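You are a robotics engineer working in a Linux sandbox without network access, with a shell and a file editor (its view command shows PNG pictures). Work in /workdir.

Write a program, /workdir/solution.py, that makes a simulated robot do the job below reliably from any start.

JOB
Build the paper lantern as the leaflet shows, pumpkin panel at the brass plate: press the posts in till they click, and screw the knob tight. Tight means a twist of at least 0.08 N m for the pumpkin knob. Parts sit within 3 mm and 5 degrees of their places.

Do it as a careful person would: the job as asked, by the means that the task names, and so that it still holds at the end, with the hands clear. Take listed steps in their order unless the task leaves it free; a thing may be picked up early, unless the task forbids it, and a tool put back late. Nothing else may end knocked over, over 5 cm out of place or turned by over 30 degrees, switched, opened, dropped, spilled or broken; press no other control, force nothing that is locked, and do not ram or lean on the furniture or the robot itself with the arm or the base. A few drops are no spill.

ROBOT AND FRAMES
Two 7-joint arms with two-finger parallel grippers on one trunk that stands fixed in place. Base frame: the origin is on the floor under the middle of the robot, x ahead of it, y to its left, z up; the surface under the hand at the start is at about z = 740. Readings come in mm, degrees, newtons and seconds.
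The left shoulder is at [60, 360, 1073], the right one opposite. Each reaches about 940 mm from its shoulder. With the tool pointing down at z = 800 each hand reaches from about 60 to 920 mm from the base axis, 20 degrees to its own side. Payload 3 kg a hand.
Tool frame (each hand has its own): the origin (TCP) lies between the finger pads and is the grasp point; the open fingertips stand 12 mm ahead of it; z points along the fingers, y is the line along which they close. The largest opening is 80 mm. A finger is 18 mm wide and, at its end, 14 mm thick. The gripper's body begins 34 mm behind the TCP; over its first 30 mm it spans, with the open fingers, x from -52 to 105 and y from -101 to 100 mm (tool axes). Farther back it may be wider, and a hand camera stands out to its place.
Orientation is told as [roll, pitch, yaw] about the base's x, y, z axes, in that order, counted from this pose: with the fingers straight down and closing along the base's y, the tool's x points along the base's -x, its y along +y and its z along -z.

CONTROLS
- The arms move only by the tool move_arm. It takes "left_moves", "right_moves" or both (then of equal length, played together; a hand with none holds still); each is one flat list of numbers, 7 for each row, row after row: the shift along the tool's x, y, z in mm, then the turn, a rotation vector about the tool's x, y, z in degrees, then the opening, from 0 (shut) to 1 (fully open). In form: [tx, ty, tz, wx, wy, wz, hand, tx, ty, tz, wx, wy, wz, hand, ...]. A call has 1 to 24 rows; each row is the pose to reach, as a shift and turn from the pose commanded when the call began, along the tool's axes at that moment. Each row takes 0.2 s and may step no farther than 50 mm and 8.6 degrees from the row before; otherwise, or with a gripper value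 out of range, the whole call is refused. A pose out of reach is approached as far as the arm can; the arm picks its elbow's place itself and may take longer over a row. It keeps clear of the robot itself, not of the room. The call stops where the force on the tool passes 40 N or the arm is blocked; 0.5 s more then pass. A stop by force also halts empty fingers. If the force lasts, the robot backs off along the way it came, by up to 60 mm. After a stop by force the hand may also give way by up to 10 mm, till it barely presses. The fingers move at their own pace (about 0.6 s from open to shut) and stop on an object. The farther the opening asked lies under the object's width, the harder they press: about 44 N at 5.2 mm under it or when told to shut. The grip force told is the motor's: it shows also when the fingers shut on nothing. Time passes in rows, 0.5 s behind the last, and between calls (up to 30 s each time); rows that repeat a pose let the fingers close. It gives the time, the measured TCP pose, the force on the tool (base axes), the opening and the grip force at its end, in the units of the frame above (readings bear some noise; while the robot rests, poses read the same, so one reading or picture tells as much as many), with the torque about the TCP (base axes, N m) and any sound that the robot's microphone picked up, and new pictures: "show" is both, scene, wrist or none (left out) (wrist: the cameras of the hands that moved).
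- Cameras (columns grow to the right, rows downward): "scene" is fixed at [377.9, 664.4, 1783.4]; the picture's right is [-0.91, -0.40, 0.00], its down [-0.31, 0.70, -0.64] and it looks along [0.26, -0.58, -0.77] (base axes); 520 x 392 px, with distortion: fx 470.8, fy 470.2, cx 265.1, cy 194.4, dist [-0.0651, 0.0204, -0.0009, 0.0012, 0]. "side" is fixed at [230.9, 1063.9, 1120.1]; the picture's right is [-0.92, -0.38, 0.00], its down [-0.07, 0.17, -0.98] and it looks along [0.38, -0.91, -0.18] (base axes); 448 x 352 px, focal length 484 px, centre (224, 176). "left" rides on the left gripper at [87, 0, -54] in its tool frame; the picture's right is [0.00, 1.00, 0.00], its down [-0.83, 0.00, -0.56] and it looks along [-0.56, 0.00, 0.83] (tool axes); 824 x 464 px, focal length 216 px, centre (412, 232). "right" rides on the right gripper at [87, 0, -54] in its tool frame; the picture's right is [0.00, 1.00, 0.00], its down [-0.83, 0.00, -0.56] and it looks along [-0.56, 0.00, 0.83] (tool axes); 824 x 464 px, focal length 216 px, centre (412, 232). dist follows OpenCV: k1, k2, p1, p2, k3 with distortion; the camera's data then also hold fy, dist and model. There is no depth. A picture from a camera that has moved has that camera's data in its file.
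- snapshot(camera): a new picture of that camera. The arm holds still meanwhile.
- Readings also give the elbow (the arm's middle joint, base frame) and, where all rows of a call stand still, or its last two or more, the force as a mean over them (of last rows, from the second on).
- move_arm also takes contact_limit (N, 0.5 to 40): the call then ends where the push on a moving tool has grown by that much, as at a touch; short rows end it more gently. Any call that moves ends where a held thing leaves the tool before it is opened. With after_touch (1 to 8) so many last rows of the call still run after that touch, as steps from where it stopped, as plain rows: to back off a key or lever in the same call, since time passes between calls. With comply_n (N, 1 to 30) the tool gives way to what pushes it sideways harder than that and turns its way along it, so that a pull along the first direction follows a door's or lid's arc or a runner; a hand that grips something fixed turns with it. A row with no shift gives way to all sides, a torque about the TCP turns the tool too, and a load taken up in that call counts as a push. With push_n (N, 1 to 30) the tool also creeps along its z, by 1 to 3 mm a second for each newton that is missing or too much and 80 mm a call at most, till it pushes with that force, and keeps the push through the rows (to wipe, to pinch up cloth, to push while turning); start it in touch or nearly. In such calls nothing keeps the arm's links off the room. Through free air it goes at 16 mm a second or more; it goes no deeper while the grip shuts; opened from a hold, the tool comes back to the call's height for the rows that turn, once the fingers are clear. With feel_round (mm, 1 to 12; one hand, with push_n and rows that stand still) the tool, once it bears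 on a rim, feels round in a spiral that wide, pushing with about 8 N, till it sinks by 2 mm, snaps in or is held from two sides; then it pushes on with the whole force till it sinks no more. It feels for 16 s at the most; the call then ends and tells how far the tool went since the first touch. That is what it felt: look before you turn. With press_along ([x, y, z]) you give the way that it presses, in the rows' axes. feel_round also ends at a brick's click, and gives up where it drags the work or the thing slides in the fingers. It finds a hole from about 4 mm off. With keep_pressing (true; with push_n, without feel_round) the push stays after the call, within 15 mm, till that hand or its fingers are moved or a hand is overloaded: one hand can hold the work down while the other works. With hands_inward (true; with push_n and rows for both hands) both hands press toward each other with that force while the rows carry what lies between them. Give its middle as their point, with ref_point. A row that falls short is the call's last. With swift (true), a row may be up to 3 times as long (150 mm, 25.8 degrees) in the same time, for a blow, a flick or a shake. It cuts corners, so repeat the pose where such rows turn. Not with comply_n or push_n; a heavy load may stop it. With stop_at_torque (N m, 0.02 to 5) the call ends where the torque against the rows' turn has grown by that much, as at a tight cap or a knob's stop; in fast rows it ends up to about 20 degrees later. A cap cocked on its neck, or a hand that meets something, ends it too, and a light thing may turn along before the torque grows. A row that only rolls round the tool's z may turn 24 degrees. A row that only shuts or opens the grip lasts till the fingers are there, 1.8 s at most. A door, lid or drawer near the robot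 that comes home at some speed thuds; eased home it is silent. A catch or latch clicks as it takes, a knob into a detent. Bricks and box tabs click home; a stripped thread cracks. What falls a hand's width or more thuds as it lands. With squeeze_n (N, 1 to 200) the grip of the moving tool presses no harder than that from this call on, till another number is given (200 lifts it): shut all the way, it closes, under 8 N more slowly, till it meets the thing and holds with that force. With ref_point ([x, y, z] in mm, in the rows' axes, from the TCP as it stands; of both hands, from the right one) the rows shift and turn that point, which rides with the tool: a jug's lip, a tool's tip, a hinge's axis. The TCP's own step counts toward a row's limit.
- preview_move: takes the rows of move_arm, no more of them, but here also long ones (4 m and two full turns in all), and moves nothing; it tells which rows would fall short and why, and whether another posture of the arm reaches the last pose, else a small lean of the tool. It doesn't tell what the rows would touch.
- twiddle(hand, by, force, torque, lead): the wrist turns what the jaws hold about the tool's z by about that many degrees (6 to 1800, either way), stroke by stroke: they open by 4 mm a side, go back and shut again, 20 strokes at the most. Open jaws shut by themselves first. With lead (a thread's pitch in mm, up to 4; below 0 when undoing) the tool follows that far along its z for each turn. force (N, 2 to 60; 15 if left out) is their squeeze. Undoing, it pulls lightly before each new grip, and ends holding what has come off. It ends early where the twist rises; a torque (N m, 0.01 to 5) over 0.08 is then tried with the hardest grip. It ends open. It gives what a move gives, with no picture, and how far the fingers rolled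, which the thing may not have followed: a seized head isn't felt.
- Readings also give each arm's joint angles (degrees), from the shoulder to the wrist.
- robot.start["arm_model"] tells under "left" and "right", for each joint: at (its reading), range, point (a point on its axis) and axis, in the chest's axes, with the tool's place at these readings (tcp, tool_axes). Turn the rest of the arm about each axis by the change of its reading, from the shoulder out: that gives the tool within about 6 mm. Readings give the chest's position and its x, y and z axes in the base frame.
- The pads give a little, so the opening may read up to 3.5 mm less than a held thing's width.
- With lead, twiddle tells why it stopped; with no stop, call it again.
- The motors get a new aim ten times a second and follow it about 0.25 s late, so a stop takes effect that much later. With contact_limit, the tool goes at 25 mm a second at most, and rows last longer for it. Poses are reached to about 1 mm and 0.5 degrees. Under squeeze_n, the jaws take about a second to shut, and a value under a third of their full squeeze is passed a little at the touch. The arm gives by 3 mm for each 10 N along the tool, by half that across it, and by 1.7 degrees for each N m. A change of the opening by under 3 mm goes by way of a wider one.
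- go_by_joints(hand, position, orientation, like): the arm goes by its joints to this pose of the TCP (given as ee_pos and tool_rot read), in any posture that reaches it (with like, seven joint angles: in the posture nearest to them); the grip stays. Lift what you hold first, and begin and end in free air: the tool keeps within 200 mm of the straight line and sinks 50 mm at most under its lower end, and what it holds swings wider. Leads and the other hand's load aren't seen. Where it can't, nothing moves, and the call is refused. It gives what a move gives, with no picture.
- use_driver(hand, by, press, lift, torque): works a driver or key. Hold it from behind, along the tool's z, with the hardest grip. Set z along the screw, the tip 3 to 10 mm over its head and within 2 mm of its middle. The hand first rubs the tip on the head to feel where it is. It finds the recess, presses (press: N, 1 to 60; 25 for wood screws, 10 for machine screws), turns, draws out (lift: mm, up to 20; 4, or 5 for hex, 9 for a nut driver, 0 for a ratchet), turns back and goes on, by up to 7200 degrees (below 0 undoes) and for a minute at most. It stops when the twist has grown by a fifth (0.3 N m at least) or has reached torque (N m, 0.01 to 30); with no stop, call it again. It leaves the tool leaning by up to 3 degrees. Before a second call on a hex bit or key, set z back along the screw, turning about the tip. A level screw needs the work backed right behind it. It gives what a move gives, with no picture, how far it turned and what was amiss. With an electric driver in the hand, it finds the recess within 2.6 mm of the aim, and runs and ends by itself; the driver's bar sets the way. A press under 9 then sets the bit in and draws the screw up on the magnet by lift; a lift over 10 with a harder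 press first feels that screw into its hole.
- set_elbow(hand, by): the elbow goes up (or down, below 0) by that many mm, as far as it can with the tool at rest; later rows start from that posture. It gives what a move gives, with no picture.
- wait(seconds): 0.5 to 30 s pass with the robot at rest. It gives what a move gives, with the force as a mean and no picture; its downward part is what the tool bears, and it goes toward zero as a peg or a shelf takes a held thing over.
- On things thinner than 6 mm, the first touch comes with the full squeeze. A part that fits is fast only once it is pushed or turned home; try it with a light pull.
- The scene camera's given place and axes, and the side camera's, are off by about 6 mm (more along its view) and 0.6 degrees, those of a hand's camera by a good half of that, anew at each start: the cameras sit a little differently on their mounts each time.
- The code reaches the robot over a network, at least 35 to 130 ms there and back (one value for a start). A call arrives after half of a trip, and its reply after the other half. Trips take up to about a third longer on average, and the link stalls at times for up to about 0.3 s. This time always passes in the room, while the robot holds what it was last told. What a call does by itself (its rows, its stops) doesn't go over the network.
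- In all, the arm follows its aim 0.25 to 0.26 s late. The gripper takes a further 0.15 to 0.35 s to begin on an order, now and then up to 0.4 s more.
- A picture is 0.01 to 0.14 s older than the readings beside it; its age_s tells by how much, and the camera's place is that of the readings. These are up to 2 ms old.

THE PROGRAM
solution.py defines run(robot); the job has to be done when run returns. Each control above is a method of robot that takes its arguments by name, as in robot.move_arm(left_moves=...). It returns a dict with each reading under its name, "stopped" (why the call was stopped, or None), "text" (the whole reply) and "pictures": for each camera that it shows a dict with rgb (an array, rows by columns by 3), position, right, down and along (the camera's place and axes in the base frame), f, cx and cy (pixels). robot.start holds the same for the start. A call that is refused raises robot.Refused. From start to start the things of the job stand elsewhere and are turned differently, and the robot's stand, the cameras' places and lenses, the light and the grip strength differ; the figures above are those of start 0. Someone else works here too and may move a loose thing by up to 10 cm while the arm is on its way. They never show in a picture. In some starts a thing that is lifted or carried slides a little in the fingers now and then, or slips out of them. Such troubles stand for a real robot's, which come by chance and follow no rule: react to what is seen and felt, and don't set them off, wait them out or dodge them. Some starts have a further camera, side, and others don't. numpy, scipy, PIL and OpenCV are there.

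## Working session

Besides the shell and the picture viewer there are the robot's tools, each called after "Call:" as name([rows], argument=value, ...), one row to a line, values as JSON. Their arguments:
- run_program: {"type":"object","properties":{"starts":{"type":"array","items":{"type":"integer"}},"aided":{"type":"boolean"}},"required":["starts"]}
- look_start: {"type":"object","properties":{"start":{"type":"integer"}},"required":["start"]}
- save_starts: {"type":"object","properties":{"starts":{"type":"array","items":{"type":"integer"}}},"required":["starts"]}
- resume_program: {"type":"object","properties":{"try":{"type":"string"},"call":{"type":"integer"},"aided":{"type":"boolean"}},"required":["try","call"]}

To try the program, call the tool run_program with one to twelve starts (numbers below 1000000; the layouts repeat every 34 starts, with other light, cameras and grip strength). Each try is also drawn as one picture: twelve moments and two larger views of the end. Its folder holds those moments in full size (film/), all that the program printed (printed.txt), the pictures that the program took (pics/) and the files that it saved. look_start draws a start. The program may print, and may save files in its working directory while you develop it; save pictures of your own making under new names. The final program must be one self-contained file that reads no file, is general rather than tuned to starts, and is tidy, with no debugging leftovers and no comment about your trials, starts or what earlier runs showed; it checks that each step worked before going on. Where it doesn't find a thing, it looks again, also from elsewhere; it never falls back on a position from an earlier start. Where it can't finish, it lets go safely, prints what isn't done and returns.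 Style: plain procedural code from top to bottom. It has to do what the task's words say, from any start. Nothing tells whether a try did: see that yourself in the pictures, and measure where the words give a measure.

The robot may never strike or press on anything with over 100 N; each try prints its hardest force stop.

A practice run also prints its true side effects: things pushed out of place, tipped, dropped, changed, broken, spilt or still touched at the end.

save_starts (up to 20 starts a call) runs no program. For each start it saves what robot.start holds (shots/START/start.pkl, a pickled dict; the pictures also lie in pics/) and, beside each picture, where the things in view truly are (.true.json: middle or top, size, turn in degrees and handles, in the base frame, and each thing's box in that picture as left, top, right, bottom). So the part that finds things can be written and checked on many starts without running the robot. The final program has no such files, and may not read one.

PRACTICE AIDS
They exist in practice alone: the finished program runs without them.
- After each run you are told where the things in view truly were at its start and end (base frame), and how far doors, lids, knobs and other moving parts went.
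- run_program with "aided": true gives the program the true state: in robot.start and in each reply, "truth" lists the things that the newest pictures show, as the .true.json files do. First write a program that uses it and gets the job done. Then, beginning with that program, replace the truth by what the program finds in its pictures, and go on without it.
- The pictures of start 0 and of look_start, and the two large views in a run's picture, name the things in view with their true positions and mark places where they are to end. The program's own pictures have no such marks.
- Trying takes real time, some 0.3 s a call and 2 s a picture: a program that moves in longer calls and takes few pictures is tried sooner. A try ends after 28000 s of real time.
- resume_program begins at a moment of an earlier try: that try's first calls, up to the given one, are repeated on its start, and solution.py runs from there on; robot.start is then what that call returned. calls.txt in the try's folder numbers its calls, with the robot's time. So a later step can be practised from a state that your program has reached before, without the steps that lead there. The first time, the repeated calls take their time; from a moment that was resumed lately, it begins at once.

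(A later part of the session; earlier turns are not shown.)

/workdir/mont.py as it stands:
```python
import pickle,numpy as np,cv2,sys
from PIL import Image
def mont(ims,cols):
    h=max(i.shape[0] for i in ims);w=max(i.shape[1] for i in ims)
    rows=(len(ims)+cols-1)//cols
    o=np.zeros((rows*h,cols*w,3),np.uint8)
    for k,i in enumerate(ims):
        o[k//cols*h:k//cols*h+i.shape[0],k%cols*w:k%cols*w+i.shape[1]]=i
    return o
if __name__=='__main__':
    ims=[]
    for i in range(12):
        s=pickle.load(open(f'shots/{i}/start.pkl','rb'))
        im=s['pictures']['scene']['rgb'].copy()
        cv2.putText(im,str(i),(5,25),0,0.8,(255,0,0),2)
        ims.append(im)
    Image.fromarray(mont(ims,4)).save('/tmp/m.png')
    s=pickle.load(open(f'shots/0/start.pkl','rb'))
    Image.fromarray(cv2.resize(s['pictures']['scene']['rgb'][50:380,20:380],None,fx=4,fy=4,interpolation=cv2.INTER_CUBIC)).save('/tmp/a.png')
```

```bash
cd /workdir && cat dev/wrap.py; echo ------; cat dev/e17.py; echo ------; cat dev/off.py; echo -----; cat dev/ed.py; echo ----; cat dev/final.py; ls runs/038_start6033/pics | tail -30; sed -n 180,226p runs/038_start6033/calls.txt | tr '\n' ';'
```

```text
# ================================================================ DEV ONLY
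import pickle, time, traceback, sys
np.set_printoptions(precision=2, suppress=True, linewidth=250)
_dev = {"n": 0, "truth": {}, "t0": time.time(), "calls": 0, "quiet": False}
def _f(x):
    if isinstance(x, np.ndarray) and x.shape == (4, 4): return f"<{x[0,3]:.1f} {x[1,3]:.1f} {x[2,3]:.1f}|" + " ".join(f"{v:.1f}" for v in turn_of(x)) + ">"
    if isinstance(x, (float, np.floating)): return f"{x:.2f}"
    if isinstance(x, (list, tuple)): return "[" + " ".join(_f(v) for v in x) + "]"
    return str(x)
def _log(*a):
    with open("log.txt", "a") as f: print(*a, file=f)
def note(*a):
    line = " ".join([f"{link['reply']['time_s']:.0f}s c{_dev['calls']} p{_dev['n']-1}"] + [_f(x) for x in a]); _log(line)
    if str(a[0]).isupper(): _dev.setdefault("events", []).append(" ".join(line.split()[1:6]))
class _Robot:
    def __init__(s, r): s.r = r; s.start = r.start; s.Refused = r.Refused
    def __getattr__(s, k):
        f = getattr(s.r, k)
        def g(**kw):
            r = f(**kw); _dev["calls"] += 1
            for l in r["text"].split("\n"):
                key = l.split(":")[0]
                if k != "snapshot" and not key.startswith(("left_", "right_", "chest", "time_s", "left joints", "right joints", "stops so", "strokes")) and "changed by as much" not in l: _log("      >>", l[:260])
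            if k == "snapshot":
                h = kw["camera"]; d = dict(r["pictures"][h]); d["truth"] = r.get("truth"); d["hand"] = h
                d["reading"] = {a: b for a, b in link["reply"].items() if a != "pictures"}
                d["things"] = things; d["mounts"] = mounts; d["rgb"] = cv2.imencode(".png", d["rgb"])[1]
                pickle.dump(d, open(f"p{_dev['n']}.pkl", "wb")); _dev["n"] += 1
                for t in r.get("truth") or []:
                    if "board" in t["name"] or "leaflet" in t["name"]: continue
                    now = (tuple(t["centre"]), t["yaw"], t["tilt"]); old = _dev["truth"].setdefault(t["name"], [])
                    if not any(np.linalg.norm(np.subtract(now[0], o[0])) < 1.1 and abs(now[1] - o[1]) < 1.1 and abs(now[2] - o[2]) < 1.1 for o in old[-12:]):
                        old.append(now); _log(f"      TRUE p{_dev['n']-1}", t["name"], *now)
            return r
        return g
_run = run
def run(robot):
    try: _run(_Robot(robot))
    except Exception: traceback.print_exc(file=sys.stdout)
    print("; ".join(_dev.get("events", []))[:600])
    print("real", round(time.time() - _dev["t0"]), "cpu", round(time.process_time()), "calls", _dev["calls"])
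------

_STATE = 'c%1Eh2V4|K`~OK7)Yvsvj95@nM2RJ*Gl+`eELdVMv?E7HIIKajP((zdhsIuF6ibK&HAZCD-if_;V?hznU^n46dppnK&9NRa=6&D)=bz=Hd;5L9^E}TyGyCjpncY~6)RZKJeu>dFO}5f%0>i$J(h0vU0>Z<!`d^k&8lMQYZiKF>o)Zxs7^aQVC07rN4viS!a+F_qq`GBjbci<4Co<A!ye_%is7SS6cvzG+GTKk8o2N^*)H8L-)?xl4Wu8u@h|{^3@zo{h`stdg%BX6p%;R;Ma><td+VR8|DP$JVUN<9Al$$4)QR;g4?(JDb7X5!Jg;wV~qYE}uC<63Ld#s>~e)FCyzSp&|{_JntVY8q%hqx}EV!+cL51*dYz!j_YKvM}12x`*u25ybjbPc$M@}L~xHdOCjY6ozKODe6?!^=wW3-F>qJ)ghF@cl&nJgcAj!3Qw@tQC2DFylY<gD=a}m-@kremztIexLGRP`?0QNA>$szoa-&fBe8Niic3%8d?tU8loRO_yzdo+wE(tYE_sCegXbW^h5Fs@Da408yNlm5EsTD>WAbP6CYeN$gsXT(vwK94)F<7N9lSeTls~Dghxk`Uh5m_6Gi&DWnfs8TC4LwFU9^9P4)tfjmAz>LFmMqiqM5^^j)~-40m4S^<mbqu(&g3aBM&~!X-XaPU17T5uer1;LiGpXzCi*&`M=tP{RU_s)#jQvmQx2rbcWzIen5GQ4d-DsAT&rUM$zwuwJqS$w$FDjlBo1C`#no)&knrd(lF&4C%w`*Pnh)EjeQb$A-A44Byj;FUG#Nrk<w0#$Huwhq{Wp`5I5gKv!5xIOQ4f0cZJ=L&+AJ@DR1`uXzP))+?|kW8Da6`Nd)CR62*Cx-!+~*=obKOjwQhAMB7!jd`}ljA0|(RD{&YmLcjf>JXg=PVmxmk}byjj3o)q#y2{U9KFMYTo>sR_O)>M^*kdSWSvx>2#yOSeTaAj`4y%03G)|zSw%%es(t)Ptt`o(LjPx})g{{zZj^RZsE^i9Lz3n#!M%lxk}Wl)oZdp<*BU~z2vG-Ub@60S5H&hlt)8IPsp=({{W>x*VwB!1%^;Pcm!=Fjpd}tg5nBqCmFH{0wQ`<?WTh4S2nqBjnOkrmUKd9IpC}3l8&Q7Y;Soe#IQcnNKe!=3E&bIIS`A?&TSP=hkslVxRv~KjSTZ#6z!qWzlgny+qDBQohKFf&iODwF@Q6`@cVtAATvjk3ZCMC46Am02wZ3W|xRZEjOST*v=ugaeV2^Ug$#NpuIy^!hMx4;8FtHpSMfRo=dI(LjvHs&0=+cVv(PvLBFICz)6_T04&ACi);;MK|aSnJO_geb!p0BnIR+PBVr0A6(BQNIZ4~(_}fsv#+O*-4M=eb8k#EHB|ZF<E&Z!Kl~Q~A!fQ#L2!$0Ck^2lB6;&WTevRO4Cme+Z*I;FZ={3ynI&|GjRGZWZCY_-wx9-mtG<*H7{Kg_~oYa;i#YTggnBcVqR=LirLNLG=yVv3lO)hssjMRO=J04ioxT=zE<#_Vk??kfq|JIqhw0{Ft@wP|%4Vwj|0rt4|3FtMEU3K3Cv(2K*@1hwo(nu&8h8Vj3+B_@lJ;t%Xwojiq=JP*P?qM>AU&d*aRsp}!w*z{6Vf$N`s(k6>{u!^aFC%jm~4`mv0DT(bUpJgoKjD<d2;IF{jKmM=HLvZZa`1(%VU!DvtfmFt{dzS^C)4<z}}XFD$^{c#7Ob<cCgbsWGm%_;SHC=c79N2YwN;ktl>;K_9xT1lxq)sIa0Ck@t^`bl`n<&6h<P+lD5X<7>7I~!3ZcUX3S&g*RsyN{(*KYcQ{8i{8qRyiKbFvEKB!e<EZ#dI6wfJgk4GBWneS|#WMe1XX4Sbnm&%`ap0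)AGEiZ-)}_6v_vEfG?-pGpQVKo%y5gE3WU!1bu+drS@hsd|F=8$M_?~N59=+lu>*DXX67n8y~>g_yEqv2XHn%fV1%doQ)6QY<vJ`;{!MwA47j$8K&b)qi{ppALCP-KSyGGauDE4==Nt+4tV6j{*TIbTA~DffQ$9X;Tkgh2I4lioY7CqbE3YDO28c`e?HX*_zJphPvwB0J3A@jkkhtI&<FS&YOfK)r{&QKM!#J0t0g5rvJ*~nwYItUAdf5Rd}r^JIVYtgH#Tc|tyb48ct$P-8{}^lt3Mwdnaee(Ul=klCY$TtDB5h1%_UU3{7t7hE52mqh?N(mrZ)az#XSzztbRt0SpV9*3RqnG%x@g5S^bRM*gmZ{)RWcE$c^d`^@e(~`Wd;AeVODgB>^VsN=ckHGU!Jp>?1k*(5_7V6-@mRQ-3!8$VB{+Z2W1vGVLGBv_E3npY4ChME^r_{SWHJ^nV4@|B+n(rw70K!oiP<<PLrYBeypCr3MdcvFJ<0;xGtca4f^e3?Iwr$1?h{jDF1O7v+_C!!;}tjv1UOXM{`qzcq4$%4ywVjxA{^jocJjLF&D&p8dwfw?BU%w5=WEMDfVYFldTc&?8em)^Kh5@)`}IWS{CsCj66jKBj&WUUGTkksFjR9=Qn@E;Ri;aDum<p&6hF*9;w@(+ns7Mm81Bl~f83bVe*F{ZN@}bsBFEbWc1H*Z64sG`^&H)GDPWK&4P+kl%sA#RMBwMbDSQJ%s|{nnF!dDp(V$2_r@#$iLC#U!=-b6QwGr(R!c)(MwJA49%Droo1Y{JH@DKYbL6kh}NN=Ylsd}@lcgY6{u3G#t90^DU;_b{Vj`lo%rJu`or^yzJ&Puw*I#|S~H<H(deuB#sjz3H^(Akq-nB6l-fu8-m^s}sD?|dlm*yE13A;EEUzXmSzgT3H`=84dANDjfj9Z&{PRG&4(INFAI#aO*Z*QzQ*RWIHZQ2<+&Da9_1b_k-v^^s4KmFO2`{5-J*%dLEzsbxb<-VY`{Mm^XZqcB^ya!>{^IPJsx3HY_44a);QZLTbmz00IL%c!r*#p}X*Ek^dzj{+VK+J?b|KASO`zt;2lo}taZ>!mN9q}xGyh<xkO}F>>=X`L=N+9!8gcCqzy21@;<;UpM}Mn)yC2$gweUsEyf|!bw)F9O$9U9ZdG3Yjgy)bOxTkIncVvEfWv8=VL3r)?+|QJ6`*Gv0-J01Zy$km&t}p)cuXl>yp;NT^|Grc3B{#O5oaKFtPEp2uL6aQPh+&pH!z1cMaq7r=o}nEZpqlOK<~B)<!=5`D^ib7_LY9X{mVZEa$EOTB686*!opo$6W0>7&{P^LXZ@jKH;9|$-wmq5e#VzRRc=fM$iXdBZEQfy4_TPR{a(hd1nW%oueu2_${A!YRypj_(Wkz5M@>Hx#?l9LKc_a*;If(R&m@%#gyaQ9XjN7v&3%t?i?%(y?jJX3lYF*xwr^RdBJuMrYa_7e18C?(@fYJE^-O!@H-Y**H`$bu;+Q&Xbf6d>-wNYmnVaHm~%K@JjU!E5ST~E-JWluN$5$S@@_o-UH`oSs~@Hw?6&Yqs+EM8Xmw4sC_tv1ZFz^pkwLf3#Vro7p-oTQ)Xy-e)@{>hYi0ZEn4DZwwm&x(Bh3d8?S)X&dh^ix0hql`b)5Am|iJN{EY_^V8PsUN)P*IgwOA3mG<1^BmA{{re4;Mvrl19T1ea>`4g<p94=^<JWO0H5!6ZDF59`I+Ds;K!-oR~Y_0TF<$R{=+mb#~6R8A9y+AKlKAYVCu{EA93$%joJPKINN^!XZsJ}Z2yt;GyMl}w*LUm_8-96{sTDMe*kCu58!P70i5kWOnjvN1324%0B8FT;B5Z^ob5k=v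;7Bfw*LUm_8-96{sTDMe*kCu58$P`{I<~JPw$&M^SKwt=PF#c@x^D3;ZrOQ<h$^Uy!cQ+<#o0@9SxcDm>V;|)$MG|Mb3oWsQh)avPt#*a=4L8{qXY%cZ}>aa-;H44tOTyh}92%gP&}9Ms8#u;s$XtAvY?oC~<*%FHhJrXOJV>$e<sYu#e>IL%T5bXXAsI`o}WyMJD2p<l+ywiS|cK`^Pf<3z_JDi0OZ9|3*yzSIEeX%F_poEXQgBwd&G5VN?@_2*M+cbioFVOLpB8UrY{Iw&FQDPS=2253ky$@tT!NgK|QO5qaDRhEI9CSZ=eFBC{zU$^mYhw5(@`@xNq3Ilzxmz1a+3q*XNZU(u2JZ$<sG!hjq2A(iV0JpKg3r#$Na9wp$}ln><q7yUn)3FQDkM)hVhd~tn~8Q^xI{-3AuKaT(x{g|ROC`WM0<4!Pq%Hzax-zovmrhF&|xaj|)OehEVF{(G4;mf7?%2J9aoow~n)tA@a$>p@$s=YaucY!-teQF(@^D%Df?L*(~n*S$a<cO6&nEHBthY`8lz?k&yzLPI-x}fDLhsvEsGehpbS+}PV&&Uxg2fJX0)z8R{?1Npf!|G?`M)sju4LfN8(~0F$Y!}dvOxQ<q_93n&>W}2=4|+|+AIZfZ^qOdYB-j38itGLE-F5L&tr$5tH*WgA^SPpTpYnOnQroFtm*<u8P@!FtHto(iF0xncX?0iFKpQD2j(}G&sLqB#BX60|OV8)t<KL|6jt$<}<RkZ%*Df!<xeSf3?vS&;FdMDz>98+7unZ44@Fs|I?gvqhDW9YGNB0l(h0Qv2a<z3|CB%WohX)+u+-O8ym)4EOWgfNh8GONU1MoSDEC1p6NpbkWFn%2H*!V&`A&wv0KZuJMC!b6)4v9)JKD#mjXZoKMU&_yfIQ~=d>u%WpI2s?^o#}ruG=6Jn{2-n&|4{rupTmIW9mdWKRI>Xg;1K64mh<oaR(q~;{=ptoeMaqvxB;H|PsOhr?Pm}N8Xw$^>3`#x_(D9#{f+%s4L7TV=VUEZ=HySo-k$Q;s8#he0R|7fY63|D)n7H#->K5yr&3k$e5!x!^_|OzR+=c4g+?nqxcbgzMEylT58NhJ6nx`>yEGO}#;7{}jcb7=)by|MU{1pOBlrGmfz2I%d6o4tAJzHsu<em+W~kon`W3e&{lHbKcF=o%{8SA1yd^n#Z%N-<`b*Q7-sZ#6c#o{6iRU~q<pa)T9r*siE~0Ozd!ve*JC*uc;57ZUKsz75@W?Rx2%j)@2wV*;&Fyw^c}dUf;Bj&|uodItV;93%9Lw-A!$&guk&J#MqaVrW7at2*(}gz-l7utCe2HZEh~>+TWNlz1t9Z}tc5uSbNb&7-!=NZ)_Xh5nnKkteXZgD8GKUd4+=_kQj4zV~b2iw;^zC#SB&j^rkKV7p__nyAe{!=~UUKwg(>zk`uX}em=A$2ui4Xgic;{TWcYaeO8{abbr?)ST(_7_Y0;(w9DzEPOP*~OR{7qOj^}Hx%rQoKT5S6X|7R7UVuR>K-znNRSX$70)2Psp0Q)H0-nSNDym6<;OMXExLQd^>s+Jw6!<%PsHoWg<n&LP|)5oZCAeN3=f2sUf#Hy^;Jy?*m1-BfELgkn`ipBj2z)6aa+Pk_+sqTy~#dHvm(K-Exc$b;`L#$QlTykYy!hCT%E3ah>=%rzA1-O)P}^plWL#QQfRg`90JKGZ;*__Q=Rdy|ssFSNH<@1{6s$OE~l`!^pWXMa8DVv%qkE<f$teRJBWP^*jWqdvKWxmu40J`D~?!W8Eop3m+sj2F6|`sLFTX~~`Qdr#S5_fXAKzJyPTExYrt&JrLwdyhV6+lHup0{%_ehB5j#W&bBrw&mB6YIRsClXlP|61b9YF_Rn}v{;Y^2dxrT{{uOdrm_F$(q{p^Dz_4@cG8yfV6L(j_sM4WEo<B4zB1$+^^K2_KAXl4$a_K3UGvbca|*5dpp4^=-75}PbKebLZvA^u5~es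;V_MfwgtS;#WANT7+cP?6Px0@GLn1NdOL(O}KDqJoucyyv;_Yu=AML-{(=bH;X3zg*_OyzKj*JLVe|Y-z|2KWo?T<hDH0*@MqfcbW1G%ZE%05Q=eDZVM*YilabM)Fj@_Vo8T-vHK7LAtpa7%|KoH|X?C&kf_xcR5QBRr?rSxHrg-^+5EbS1ugxhS6UC46C<geGtPdir!U6Vhk-i0IIW;J|;c8SsW-`ZtCCM^k9HIOG4{5h&gGA4s7e_yDHt@-b7W`Hz;5Z<Cbw{KRmb>*XL6-Q9mci(3)g?`s;a{XRGeQ=Bs&erT8Q2>;yWm4X}xT<v_U>Y3=!Z~ZalOL&o2=hk_DJ%x_Yr%;Q?@bCar&t4Y4aYNJry9TVQV+O|zj%E0m<x6ke2r5h5E5$P(#cvD}XU+AN)==S+@v4}?u?!zGd@Q3M%jm~4`Z25j!`~Rhdc^P)j6BwGUD`JWRb}-X=1WPxalQokyOYUF-K-*yU01~nju{-w@NtR!Sa?JbUW??);+Vm)3?H+6)6M!_-xfPEY85}9wdKMtbbUh(dNXL?BHfmb)Ph0*JQ;bc;ToD1YR)duOs-OSsvoiX0f&;Tyo84sO4q8UqfYT|ERJRPnBg1BWn0gP&+2FJZh!anUa>~6-(rUPlH9PI#G{_c?yTKd{f0ZGq+e!mL*%7zRf88lh=*xwaE~tCaH~`0rcSP5fnD_S7vLstOSfB6Ip7x_x&Ps{V4c!XUpMS5^0`(FpO)v_G5TqFUevc!De0m7R#YG09q6_bl>>gO;OXvfTJOsQeSkNk_F6N1T3*t}_+uEK*d8Uvhu|f~hu|f~hu|f~hu|f~hu|f~N6=GJd<b4*d<b4*d<b4*d<b4*d<ae>BE?4>i+_nX^c?(P!uB@^o`L`z-rKXD$^mB|=LGz%Sf1O!@YjjkoH^A8I4v(d<_Y*l%6~)k0WOZm3%E2Y2b_KU6YxS>pLB*#%OlVS_}_W)gJSW<zMq`ZSjoQl0pwA!-YNCCT&~QU2WL}%&F11B_5HbC+yxZh>2bk@C2d(bV&!r#egOS)FMa^|f}>X|^|rgq!J5_2$c^pGy!b(~U-F9|BstU@>dES7<VN-tB`yV05&(OQ96BB7M<(neIr}m%eqig*zW71G#2=Z6Ka!2V%!?nG_Ge%G5X<yGWTO8ex&9~j;s>Vx8@>1e<i#(3kmk-yr}BgJ_vuwGDqH=j_&bjS2+t;!ksbypek#CH=BWVTlzgZvqgRD8gg{QzRkr$*<per`K4_e94M67n--ew3TfOIjC6$A4(u_r$<fOUXfALAB*iqON&-6)ikx%QYGbcSncVb?gvwnJuYfx@l!;_zfqV|u{zL>Ts9y^|l4*2BhEwpG2_sM+1tFdqO=iZGTXDzK|_Nc?JV|e?V>{WZ}Yq-8ej)#>KywM8ps_UPUyj$~rQ0?@7r9NriBAzq{hlTr^I%$rOCM?=26mHjARdXw9B$-JZdBpeW*5A<<ceBie{T%Sj*s!gy&Q-*Ke>rpNiDR|v;~sPkcrxWdIlyhMxa6&LKdb~hfG3H3p5;@${FjV=%Hxw6f2dwwv~y7j_*TjXJAkXGey{`hT*})_%K_fqVNK*tm)n_O2k;c?2g~=MeybS$l!xar{)|pNpFaJLqZI$46+OKw7gWG|XXU7@A2q=#3H6pwJXr+;?()ZjXTy7chFjA$;Ik<Y%1L<pVPDQmIj#gdfX@>7Jj<tgc^5`M<?(YEf2dwwv~yJn_&&-{rgj+rd9VZce9Gf#IlzO1EXL*q-OU6$fPYK<*u(IhsoyS)eySHQVEnmotnTCr+7?p$lY=rgy$!34=R5Dh3%+cI?=L^iy*gM81HL=Mw&vn`4mgvp0e?VwP!8}}74m}*`TnW|JAmI4`8>;~dimXqe#+x>7=Nf<UbJ&V3HSoazf0`^o<;S89l#4HFO`-9Jje6*In|QxXM!ETA5lM8{x0fw7Nei?@Ds+L==9&JwwvuF#eZYl75jr~IpC$UE5B;pr#W7s=~8FQ^6D7yj34K@pS@SS27D#uK{>#y4Xi$4cCV94umkvVk<YVys+VW=Qy#yH@rUZ=MLRc@fG?x`Wz-Jf+YI$f_&Um4Ov?dYe@cUPgR~Da!4BZ7sUJ%i{#NSuHby_yi`O&$yzQ_*eL~~n_*=|=KK;#{W_ZMyYcs?0nqj5I{UeEes$;+#+dj5Au*3m3qHDlAQ67{7eB;;Oq#mnsQVDhdr+RsoPxbPR8U2*UcV_&ddU?^#O(ozXDgO&<2k<6TKiC1hJLL_d<p7_uxTE*xx(_nJ4&a#jF`VH$P`{fn`l(*Y4&a5A9JjVZ&87I;A4%xq?B|RVHk{(Sv~a|qZ5o`h@N!iQc-q~nZXLQd#B1pqaNt2Xz+c=MS+`DwY$ezMyn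)E)Sw7Xvr!o2|k8jBML-q2ao$E@#6Di-G+F|_X!4BZfC@&t$QT$ai>*}dV_cFl_;EfFHE8%OX-)W3~suwqB{K*-%Q>l5{M2i3X3r8d8v~7bs{IvDep8Ab(_yX-_vjLSc;5U}UDKF>Q<Lh({cm(A^Ily19Yjm$;&`~AW0X$6P^DLk0<!><hDUXj}{Gobz(avQh%MYb?82@>&1Na!qYe&lgJ`pWxvGLbCnP3O-Na{y>hJTIveS^_Y_2RLNKXR81e5K0<<rIn^cJHatxPLx3u3G_@ntPbbNLk-F@t2>FGI6P+wq;A6kt0^#KfR!3jVF2B(RNp^ez)u}cldNd%e3$V+|>Km_cdzg$jT8bkDgc4Vqk?lE^l+;O1p=LxFPy?ot;K5k=37POl!@`5i37h>siHFdAXePGB@`ki$mPekU3v=&%Ve_PFO__L=LPRvGQg4YY(d0J>vZ5e!F$k+5=oi?Cdf7#tl?Avdz_4t_>?ktla$9-3h9chuq)}8HdMY-7<<FBR7hl+oH{yj$b_FD*p7SMsEBqqxdm$qxem%n(lFHLJsHD*^(b;b;~GzjNB-G)|=bJWe4YQdAbVci#qJ*f}G3m^Volz^FKa9b=caTl_ORz`t^VdX?!Cj%I~I8{294X{MY!rO#H6$eXdnt^7+2!t{cUlksHN-(-EP8?{ebHi?15_&&ZAZhjxQ@V%vw28?_&_8?+PKK8)O`{h-~To!Ita<VNiWafdjw@nz&j@rSrWoZ0v?a-;Y|+#$|vd>Oe>{2}i^o?+w5$c^F;c?a?g8(&6l6o1G&kZ0KVGIFE%OL>Rp88*I*+$jE#cOcKO@nz&j@rV5u_ER>#jNB;x^w=D0xGvya%u}D_lapvhE?pZz!d0}kl6_>tK9aK!dDTSykzD<yy#D_9Bf0p)am7UYBf0j6<C=;7hvfPn99K>Be<aucA+MR(|B&4N2YJ=R{*UDLf5_`5@(+^BKX6<!k^hif{)6M9iTsP?@-G~hP2_(hm;WKICXPQy?)U?7HF5kya>qZ2tBK<;k~{vwere+PkK~U3&@Lv%A4qQe0qtU9{Db7iKhQ2F#$QNo`~`W%#P|=%jsGC8m>7Q|x$!6D6%*rMBsczrykcVfjpWAPkXKBM|B>AIU%YJ+)Twk&Zk6ynF5J$Cr47BkTZkUEYImw!zcLu`KlQgwf9D=CIMu_Kjk?7B^vQN5;Fh8uE=T0^fWH*=pvMeO9bo)X8r^ONoV~3KI4x-SmLP(&w}}B~ZwCWjs^@W|hx82Toc@R_e7U>V<mWdyx3e*dev8x4$tF)7au(U}j2y9YIKGSWe53M;5*N6wY4owASSp8LNad-1Bm2}pWWs+W=fCXRR7#${E8MR$6TiCk*WM-Y?wvW|?Ez)sVcfd(AyuQd2ecC15$?%-u@xR<b@^|;JwVO2mJ!eNJvlkcPY!$TSwA}-vl`*ol@rTmS3+UDoMi|9xRh&yN_|i6w*H=+d8m){4pG@g*NiH8@=D3=Z1AR8#rt0o@!mi=5B#y*eX>{g+_|rR&g-am0~XuwbONS02RxAJ|Ff&kzq@S|(9%Eg`$QioEB)u^qD<YsEPht+r_&y}?LSMxGjexwr`84Xd&~xuebFZYr%f%q+K}L*TO8Of;O;I@tY73O;7Xg;yj@1{W|0jZopSW$&&;)}DDZ8)`#+vR@XA|S+!pY!_NG-3_zjy`KWM)`31>9F72IuoAnz1fm~TUBRp;{7iwz0BBskYsz&9=VHqWLY0moSfyj(``uQvBs(5;y-kN(*3T;NaIQ8{M@!8<+apCaIUTYULU;G2F{k4~xP@|Y>rO6U7G)-*1jQvE=jQq6S}r%q>i{Ze^J>byW{N_7v4$B0v^xrHx>HIDC@fI%OXccyZrm**z%FqNC?M^t}jz5Xh`7^Zwv|2VLx_b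)x^gPy=l7<xJ9XHqxKpx^uXBu8MkzE2ZRlUCaPCb4dBf-fF_Aw<AkR`yb#Cash>_9qXgCQ10f$lag&^wi>6(+~e7@ORW4IdL!Hzl>e!CE%0KHcS@yX>PL*{hXeJFRZrntxxnsO>F1oL|W;>?M`oc5#07r{zL)yKQ_086KSP&BmEmW{gi~;ZamkmKGDOamme$eFBVlEvX}6`&fYmnz&HJ=>F-pkR;4pNId-P!az5J)w@tz=3}<?B&%_y>SxKwzFRi>VLYnCbIGyRq#csJfd`Ra6kV83XCa7M1J%OkC5zHh7o?ibDEzitE<-nfazswJ7)#&H#o4GnBVe7?q=e-|m`Q#^ezPLhKDfIT_y4RW};Rwy@Z9W7~NnO|Q3TdS%KF>YUAqfY(81Xp7X*3_Yds6Nt!VlW$+O8JCPwszyJe1(!K3&gVBK$*z^+&bYoP-N4hS;Y+)bjJXOsUeCv=VnSpx>2ENqEHRCq)9DdawJNMx>PvWStuqu`vnv_u0_ymu91RZG}4f9SA>jeVve+1mE4VYmHq5AG77w28U9$>SJ*N8rOtQKwC>Epsjcob*^6RB;1rvKpP}ZK;xQ<6U{o0t+8!n?Z{|;4V{4INbv>Y1T?PF=keplyCq;M=cqi3%8_1vD}kr_IjSE~{aJebTSjB*AEN#t>L1ek_x*>pYV*&A#$G1-Sj|QYt@@w##x{Q*y10Y1lH2)Z8LbJf+;_Xd0D>=d&6>P}w9?`;F<*v~)=s;=*w?F{2Cr_5e*Bs6Hz(|k*-!T26W`p8=}YhqA+7^{CVbU|BNms*K9=WcJ0t0&Hy(bB@8>~U$-8BR4y_4ZIj8^XnFN1gw&PWI(n`CUKRyvcT6>a3`MU{T8vL?M`zAdI|KyF<X8XxL{QatdiWvl-)uCm!N2yxXLYx!By<+CXG+zJK{>&Fi_ywI4V<pas;pp6#tb?r<z3kM?hn*9XMd!qD7wyb1RBM|6a*mxdqnDpe;HiFO#mu?U>tC+{{}A<$1ABV^_I+5ZPFnQK;kUKo@Px1G=UNXNfiv9PJ9v^PK1#?BZB{!D_pNm7lrzDP&G~cQru7Lpp>^xwUZ2L{gB@Q~m=YR*Yn7{R*^2NB>jjjVMDQ&&PfSTAc<W)OMx_#dqu&;Jy|s<U`~9Qrr}~V*QwG=-og}?r?x|m&IoieJCHD2LHV}N__XmfxBm9;VEB)4|Y&;I>(!en*A^_j7cm3!#!e6ZEJ|l+UgX~`{K27kV(1nfatS?QgZW2FM!VMQcO2QowKR$x|b_~8auyP#UFMh-XK32kY6F*9V799-k@F;6IrXM%qwuv7x;aZCyE8*@1jEi&_mH=`@<%r5r&lA@#CT&aLseTSVhC=moz3yyV5?wz4{6o|~ME&FR{+Y#pP^+$)o7JRQy*S){<+TfIg99)(cEB-VUou~J<4jkApRE4!z%_zjYId|mI*H<Z?=7#7)r`Z(@|#*DH4npEclOj2k*NPZ=FFOV1ou<BKjjFX9kTa`n()>4oTfLf5RXrp{V~dJOaRHqkqd<};J&xLo!tl?IIc!-H-g_<``~o|;eVCUV9;Tkc<kS|NAhFWFud#Y;Ln9zu=Qvc^E(88d(d}6!_UL;`J9^z>XoWhn}}Z<;pkUIIQsPvwED=zJZ<ARyiWWI3Gx)bHo}b;zbb;NMyFe(N2&2{@#`d9WAQ5_+zat*BV0<QHH!z4VLz24Do0d~3dfc+%i5g4Q~ey(kEni5ufI(w_=n)DC-8L>y?@m|tW~%7c(H9A*~h*dW9RR07KK+P7MyrWqPX^Pc;XI%558`3vM0gkubAdCghX-P%C6n48^qz=t7C@sxIG3BJ$`zq3u&e4-FMfhM)2e1#vXDec%R?Y+;@b3s_gaLRb(IA(`m$J_cxJv+p^O?oFMx5rVr#c5&Yy21M9XR`1<W?+qQ(C?%VtuMWuM`8uDvelPhCz`0Wgr@<jh~>(#w05WMTz!&NI1-2b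)5f~ZopD*Y@3M?e37=w}`f8nS&z|0mNi{aggMP5dkbH$nXT1GnRwtRZe`QJ8*4f{PSC7lAH_pM~I#SN$z7uWtg#5tVaPj$9^se)ZMH1Rg#|LG>f5AL;ccjs^b^e4YY6L!tNYR@?`*s&lRV1%1dq>Aqy#w&1p5cth&MQ{6}us{~AZ(~sbGdzMBYBlw`Cb!|72C?1~McybZR%wHTHTIljR5>I>cIAt$sr484w%`mGIhnEixJ?l&GmIbw+HYNOnR-xVckbSb*^tyxYwGYFsuee5bBKp_$bMWd%@TX~AYIN@qhOhqWckX+_A36EgGk=oI+)C-xE#hq?wsA{q^^0(vKNf$zOu2YGFB>&lLGTRM^K<P>)v9LVM_{;~;>TV%`cW5D)3$PIG}%|_$6=6-_z@Uxn)tC7ba4Bdu6wqJV*1e-j(!}5`%e4_3>Vkx)Zy3t5<o6}Jci2Aqtte-e11&e;o~z@Kcf0Mzbi4Tymv){e~9{r;G;8o|4QCh<uB>{m(K1D&c;nHAD>6h?ltDZ*}b*!Laq?C*2K#YtY9CQW1tKN@g*9;LD*nBmR>#r{+tNR;Mf4S*U<8ThWd+fNxxj5wuE@EXntvPrNj#lrC9~pdzX!Q8GMVqJ;|(#XV}?&$N#u%{Cd>>>#l*}1^Ha$E!?BJ^GdEjxVqmah-c)8l|Nf)_i)&~;ukKT>E&B-aEA<ZcE|CYE#)+D8Qisucp2PYWWDE=0RLlGrOsa-zoOUcS#npU6x|b4E?%A4>Bg|oersRqt5Va2ejA-^6&fBLrWG$s`MuBWA5*qBxb$atZhQNR<sT$J<mTReaQed4TbyT5zJ=@j0k~-7J}jJ8du2MfjjHB_Ue&Ia9gYLItg%(gw!c_~uhYn<-n8EXP?ZDy3(k{r?&tdsxsm)3jX31W)j#YhQ!U2r_r5W=+QIluwPQvgF7?k}_bqtHt*v?5WA*V{+}(N`T+i4H#21&>x$<0i0f3dZV8^2XH2O{XfW)W0xo!u;z3<f^1EwkNZu^}4kpHVjD;JY;gU5F}cyPf(G;h_c%iXG|O66g6bj$w(Y+@Hu'


def run(robot):
    robot = _Robot(robot)
    link.update(robot=robot, reply=robot.start)
    for hand in SHOULDERS: take_aim(hand); openings[hand] = 80
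    p = pickle.loads(__import__("zlib").decompress(__import__("base64").b85decode(_STATE)))
    things.clear(); things.update(p["things"]); mounts.update(p["mounts"])
    for k, t in kit().items(): things[k].update(park_grip=t["park_grip"], side_grip=t["side_grip"])
    try:
        if not measure("foot", look_from("right", things["foot"]["pose"] @ pointing_down(-10, 0, 230))): find("foot")
        recover("post 1", "left")
        fit("post 1")
        print("done")
    except Stuck as e: print("stuck", e)
    except Exception: traceback.print_exc(file=sys.stdout)
    clear_hands()
    print("; ".join(_dev.get("events", []))[:600])
------
import os;os.environ['OMP_NUM_THREADS']=os.environ['OPENBLAS_NUM_THREADS']='1'
import sys,pickle,numpy as np,cv2
sys.path[:0]=['/workdir','/workdir/dev']
from mont import mont
from PIL import Image
np.set_printoptions(precision=2,suppress=True,linewidth=200)
for f in ('a_geometry','b_kit','c_vision','d_motion','e_finding','f_planning','g_job'): exec(open(f'/workdir/src/{f}.py').read())
DOWN=np.diag([-1.,1,-1,1])
def tool_of(r,h):
    M=np.eye(4); M[:3,:3]=Rotation.from_euler('xyz',r[h+'_tool_rot'],degrees=True).as_matrix(); M=M@DOWN; M[:3,3]=r[h+'_ee_pos']; return M
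def L(n,h):
    p=pickle.load(open(f'/workdir/runs/{n}.pkl','rb')); r=p['reading']
    v=make_view(h,p,tool_of(r,h),r[h+'_width']); v['truth']=p['truth']; return v
def fmt(M): return f"{M[:3,3].round(2)} rot {turn_of(M).round(2)}"
def overlay(v,shape,others=[],sc=4,pad=15,gamma=.7,whole=False,label=None):
    o=outlines(v,shape,others)
    uv=np.vstack([project(v,x[1]) for x in o]) if o else np.array([[0,0],[820,460.]])
    x0,y0=np.maximum(uv.min(0)-pad,0).astype(int);x1,y1=(uv.max(0)+pad).astype(int)
    if whole: x0,y0,x1,y1=0,0,824,464
    if sc>10: sc=min(8,sc/max(x1-x0,y1-y0))
    im=cv2.resize((255*(np.clip(v['rgb'][y0:y1,x0:x1],0,255)/255.)**gamma).astype(np.uint8),None,fx=sc,fy=sc,interpolation=cv2.INTER_CUBIC)
    for p,P,n,*_ in o:
        px=project(v,P); off,c=edges_near(v,p['colour'],px,n,1.5)
        for (u,w),a,b in zip(px,off,c): cv2.circle(im,(int((u-x0+.5)*sc),int((w-y0+.5)*sc)),1,(0,255,255) if abs(a)<.6 and b>8 else (255,0,0),-1)
    if label: cv2.putText(im,str(label),(5,20),0,0.6,(255,0,255),2)
    return im
def show(ims,cols,f='/tmp/a.png'): Image.fromarray(mont(ims,cols)).save(f)
def fitdims(items,x0,free,reaches=(3,2,1.5,1.5),cal=None):
    """items(x)-> list of (view,shape_world,others); finite-difference on the outline points"""
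    from scipy.optimize import least_squares
    x=dict(x0)
    for reach in reaches:
        marks=[]
        for k,(v,shape,others) in enumerate(items(x)):
            for p,P,n,*_ in outlines(v,shape,others):
                px=project(v,P); off,c=edges_near(v,p['colour'],px,n,reach); ok=c>12
                idx=[i for i,q in enumerate(shape) if q is p][0]
                # express P as blend of two vertices
                V=p['points']; order=cv2.convexHull(project(v,V).astype(np.float32),returnPoints=False)[:,0]
                A=V[order];B=np.roll(A,-1,0); d=B-A
                t=np.clip(((P[:,None]-A)*d).sum(2)/((d*d).sum(1)+1e-9),0,1); e=np.linalg.norm(A+t[...,None]*d-P[:,None],axis=2); j=e.argmin(1)
                marks.append((k,idx,order[j][ok],np.roll(order,-1)[j][ok],t[np.arange(len(j)),j][ok][:,None],n[ok],(px+n*off[:,None])[ok]))
        def res(val):
            y=dict(x);y.update(zip(free,val)); it=items(y); o=[]
            for k,idx,a,b,t,n,q in marks:
                V=it[k][1][idx]['points']; o.append(((project(it[k][0],V[a]*(1-t)+V[b]*t)-q)*n).sum(1))
            o.append([(y[k]-x0[k])*0.03 for k in free])
            return np.concatenate(o)
        r=least_squares(res,[x[k] for k in free],loss='cauchy',f_scale=reach*.25,diff_step=None,x_scale=1,max_nfev=8); x.update(zip(free,r.x))
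    items(x)
    print('n',len(r.fun),'med',np.median(abs(r.fun)).round(3),'inl',(abs(r.fun)<.6).mean().round(2),{k:round(float(x[k]),2) for k in free})
    return x
import json
def SV(i,h):
    s=pickle.load(open(f'/workdir/shots/{i}/start.pkl','rb'))
    v=make_view(h,s['pictures'][h],tool_of(s,h),80)
    v['truth']=json.load(open(f'/workdir/shots/{i}/pics/000_{h}.true.json'))['things']
    return v
def u8(v): return np.clip(v['rgb'],0,255).astype(np.uint8)
def maskpic(v):
    o=np.full(v['rgb'].shape,128,np.uint8)
    for k,c in (('mat',(100,170,140)),('dark',(0,0,0)),('white',(255,255,255)),('brass',(255,255,0)),('orange',(255,128,0)),('red',(255,0,0)),('green',(0,255,0)),('purple',(160,0,255))): o[v['masks'][k]]=c
    return o
import glob
def _f(x):
    if isinstance(x, np.ndarray) and x.shape == (4, 4): return f"<{x[0,3]:.1f} {x[1,3]:.1f} {x[2,3]:.1f}|" + " ".join(f"{v:.1f}" for v in turn_of(x)) + ">"
    if isinstance(x, (float, np.floating)): return f"{x:.2f}"
    if isinstance(x, (list, tuple)): return "[" + " ".join(_f(v) for v in x) + "]"
    return str(x)
def note(*a): print(*[_f(x) for x in a])
def raw(run,n):
    d=f'/workdir/runs/{run[0]:03d}_start{run[1]}' if isinstance(run,tuple) else glob.glob(f'/workdir/runs/{run:03d}_*')[0]
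    return pickle.load(open(d+f'/p{n}.pkl','rb'))
def P(run,n,state=False):
    p=raw(run,n); p['rgb']=cv2.imdecode(p['rgb'],1); r=p['reading']; h=p['hand']
    v=make_view(h,p,tool_of(r,h),r[h+'_width']); v['truth']=p['truth']; v['reading']=r; v['n']=n
    if state: things.clear(); things.update(p['things']); mounts.update(p['mounts'])
    return v
def pics(run,ns,cols=2,crop=None,sc=1,gamma=.8):
    ims=[]
    for n in ns:
        im=(255*(u8(P(run,n))/255.)**gamma).astype(np.uint8)
        if crop: im=im[crop[1]:crop[3],crop[0]:crop[2]]
        im=cv2.resize(im,None,fx=sc,fy=sc,interpolation=cv2.INTER_CUBIC); cv2.putText(im,str(n),(5,20),0,0.7,(255,0,0),2); ims.append(im)
    show(ims,cols)
ff=_f
-----
def sub(f,a,b):
    f='/workdir/src/'+[x for x in __import__('os').listdir('/workdir/src') if x.startswith(f)][0]
    s=open(f).read(); assert s.count(a)==1,(f,a,s.count(a)); open(f,'w').write(s.replace(a,b))
def redefine(f,name,text):
    import re,os
    f='/workdir/src/'+[x for x in os.listdir('/workdir/src') if x.startswith(f)][0]
    s=open(f).read(); m=re.search(r'^def %s\(.*?(?=\n\n\n|\Z)'%name,s,re.S|re.M); assert m,name
    tail=s[m.end():]
    open(f,'w').write(s[:m.start()]+text.strip('\n')+(tail if tail else '\n'))
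----
import glob,re,ast,sys
text=''.join(open(f).read() for f in sorted(glob.glob('/workdir/src/[a-z]_*.py')))
text=''.join(l for l in text.splitlines(True) if not re.match(r'\s*(for .*: |if .*: )?note\(',l))
assert 'note(' not in text
tree=ast.parse(text)
for i,l in enumerate(text.split('\n'),1):
    if len(l)>120: print('long',i,len(l),l.strip()[:60])
loads={n.id for n in ast.walk(tree) if isinstance(n,ast.Name) and isinstance(n.ctx,ast.Load)}
for n in tree.body:
    names=[n.name] if isinstance(n,(ast.FunctionDef,ast.ClassDef)) else [t.id for t in ast.walk(n) if isinstance(t,ast.Name) and isinstance(t.ctx,ast.Store)] if isinstance(n,ast.Assign) else [a.asname or a.name for a in n.names] if isinstance(n,(ast.Import,ast.ImportFrom)) else []
    for x in names:
        if x not in loads and x!='run': print('unused global',x)
    if isinstance(n,ast.FunctionDef):
        st={t.id for t in ast.walk(n) if isinstance(t,ast.Name) and isinstance(t.ctx,ast.Store)}|{a.arg for a in ast.walk(n) if isinstance(a,ast.arg)}
        ld={t.id for t in ast.walk(n) if isinstance(t,ast.Name) and isinstance(t.ctx,ast.Load)}
        if st-ld-{'_'}: print('unused local',n.name,st-ld-{'_'})
        top={m.name for m in tree.body if isinstance(m,ast.FunctionDef)}
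        if st&top: print('shadows',n.name,st&top)
out=sys.argv[1] if len(sys.argv)>1 else '/workdir/solution.py'
open(out,'w').write(text); print(out,text.count('\n'),'lines')
242_left.json
242_left.png
245_left.json
245_left.png
248_left.json
248_left.png
254_right.json
254_right.png
257_right.json
257_right.png
260_right.json
260_right.png
265_right.json
265_right.png
271_left.json
271_left.png
274_left.json
274_left.png
277_left.json
277_left.png
282_left.json
282_left.png
288_right.json
288_right.png
292_right.json
292_right.png
295_right.json
295_right.png
299_right.json
299_right.png
180 278.1 s move_arm;181 281.6 s move_arm;182 283.4 s move_arm;183 284.9 s move_arm;184 286.1 s move_arm;185 286.2 s snapshot;186 289.8 s move_arm;187 290.6 s move_arm;188 290.6 s snapshot;189 292.4 s move_arm;190 292.5 s snapshot;191 294.7 s move_arm;192 294.8 s snapshot;193 296.6 s move_arm;194 298.1 s move_arm;195 301.6 s move_arm;196 303.6 s move_arm;197 305.9 s move_arm;198 306.7 s move_arm;199 306.8 s snapshot;200 310.0 s move_arm;201 310.7 s move_arm;202 310.8 s snapshot;203 312.4 s move_arm;204 313.1 s move_arm;205 313.2 s snapshot;206 314.8 s move_arm;207 315.6 s move_arm;208 318.7 s move_arm;209 319.5 s move_arm;210 319.6 s snapshot;211 322.6 s move_arm;212 323.3 s move_arm;213 323.4 s snapshot;214 325.0 s move_arm;215 325.8 s move_arm;216 325.9 s snapshot;217 328.6 s move_arm;218 329.4 s move_arm;219 332.3 s move_arm;220 333.8 s move_arm;221 333.9 s snapshot;222 337.1 s move_arm;223 337.9 s move_arm;224 337.9 s snapshot;225 339.8 s move_arm;226 340.5 s move_arm;
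```

```bash
cd /workdir && python - <<'E'
import sys; sys.path[:0]=['/workdir','/workdir/dev']
from mont import mont
from PIL import Image
import numpy as np
d='runs/038_start6033/pics/'
ims=[np.array(Image.open(d+n+'.png').convert('RGB'))[:, 160:660] for n in ('288_right','292_right','295_right','299_right')]
Image.fromarray(mont(ims,2)).save('/tmp/a.png')
E
cat runs/038_start6033/pics/292_right.json | head -c 600
```

```text
{"position": [653.6, -148.9, 1034.7], "right": [-0.3329, 0.9429, 0.0016], "down": [0.7774, 0.2735, 0.5665], "along": [0.5338, 0.1898, -0.8241], "f": 216.3, "cx": 412.0, "cy": 232.0, "age_s": 0.029}
```

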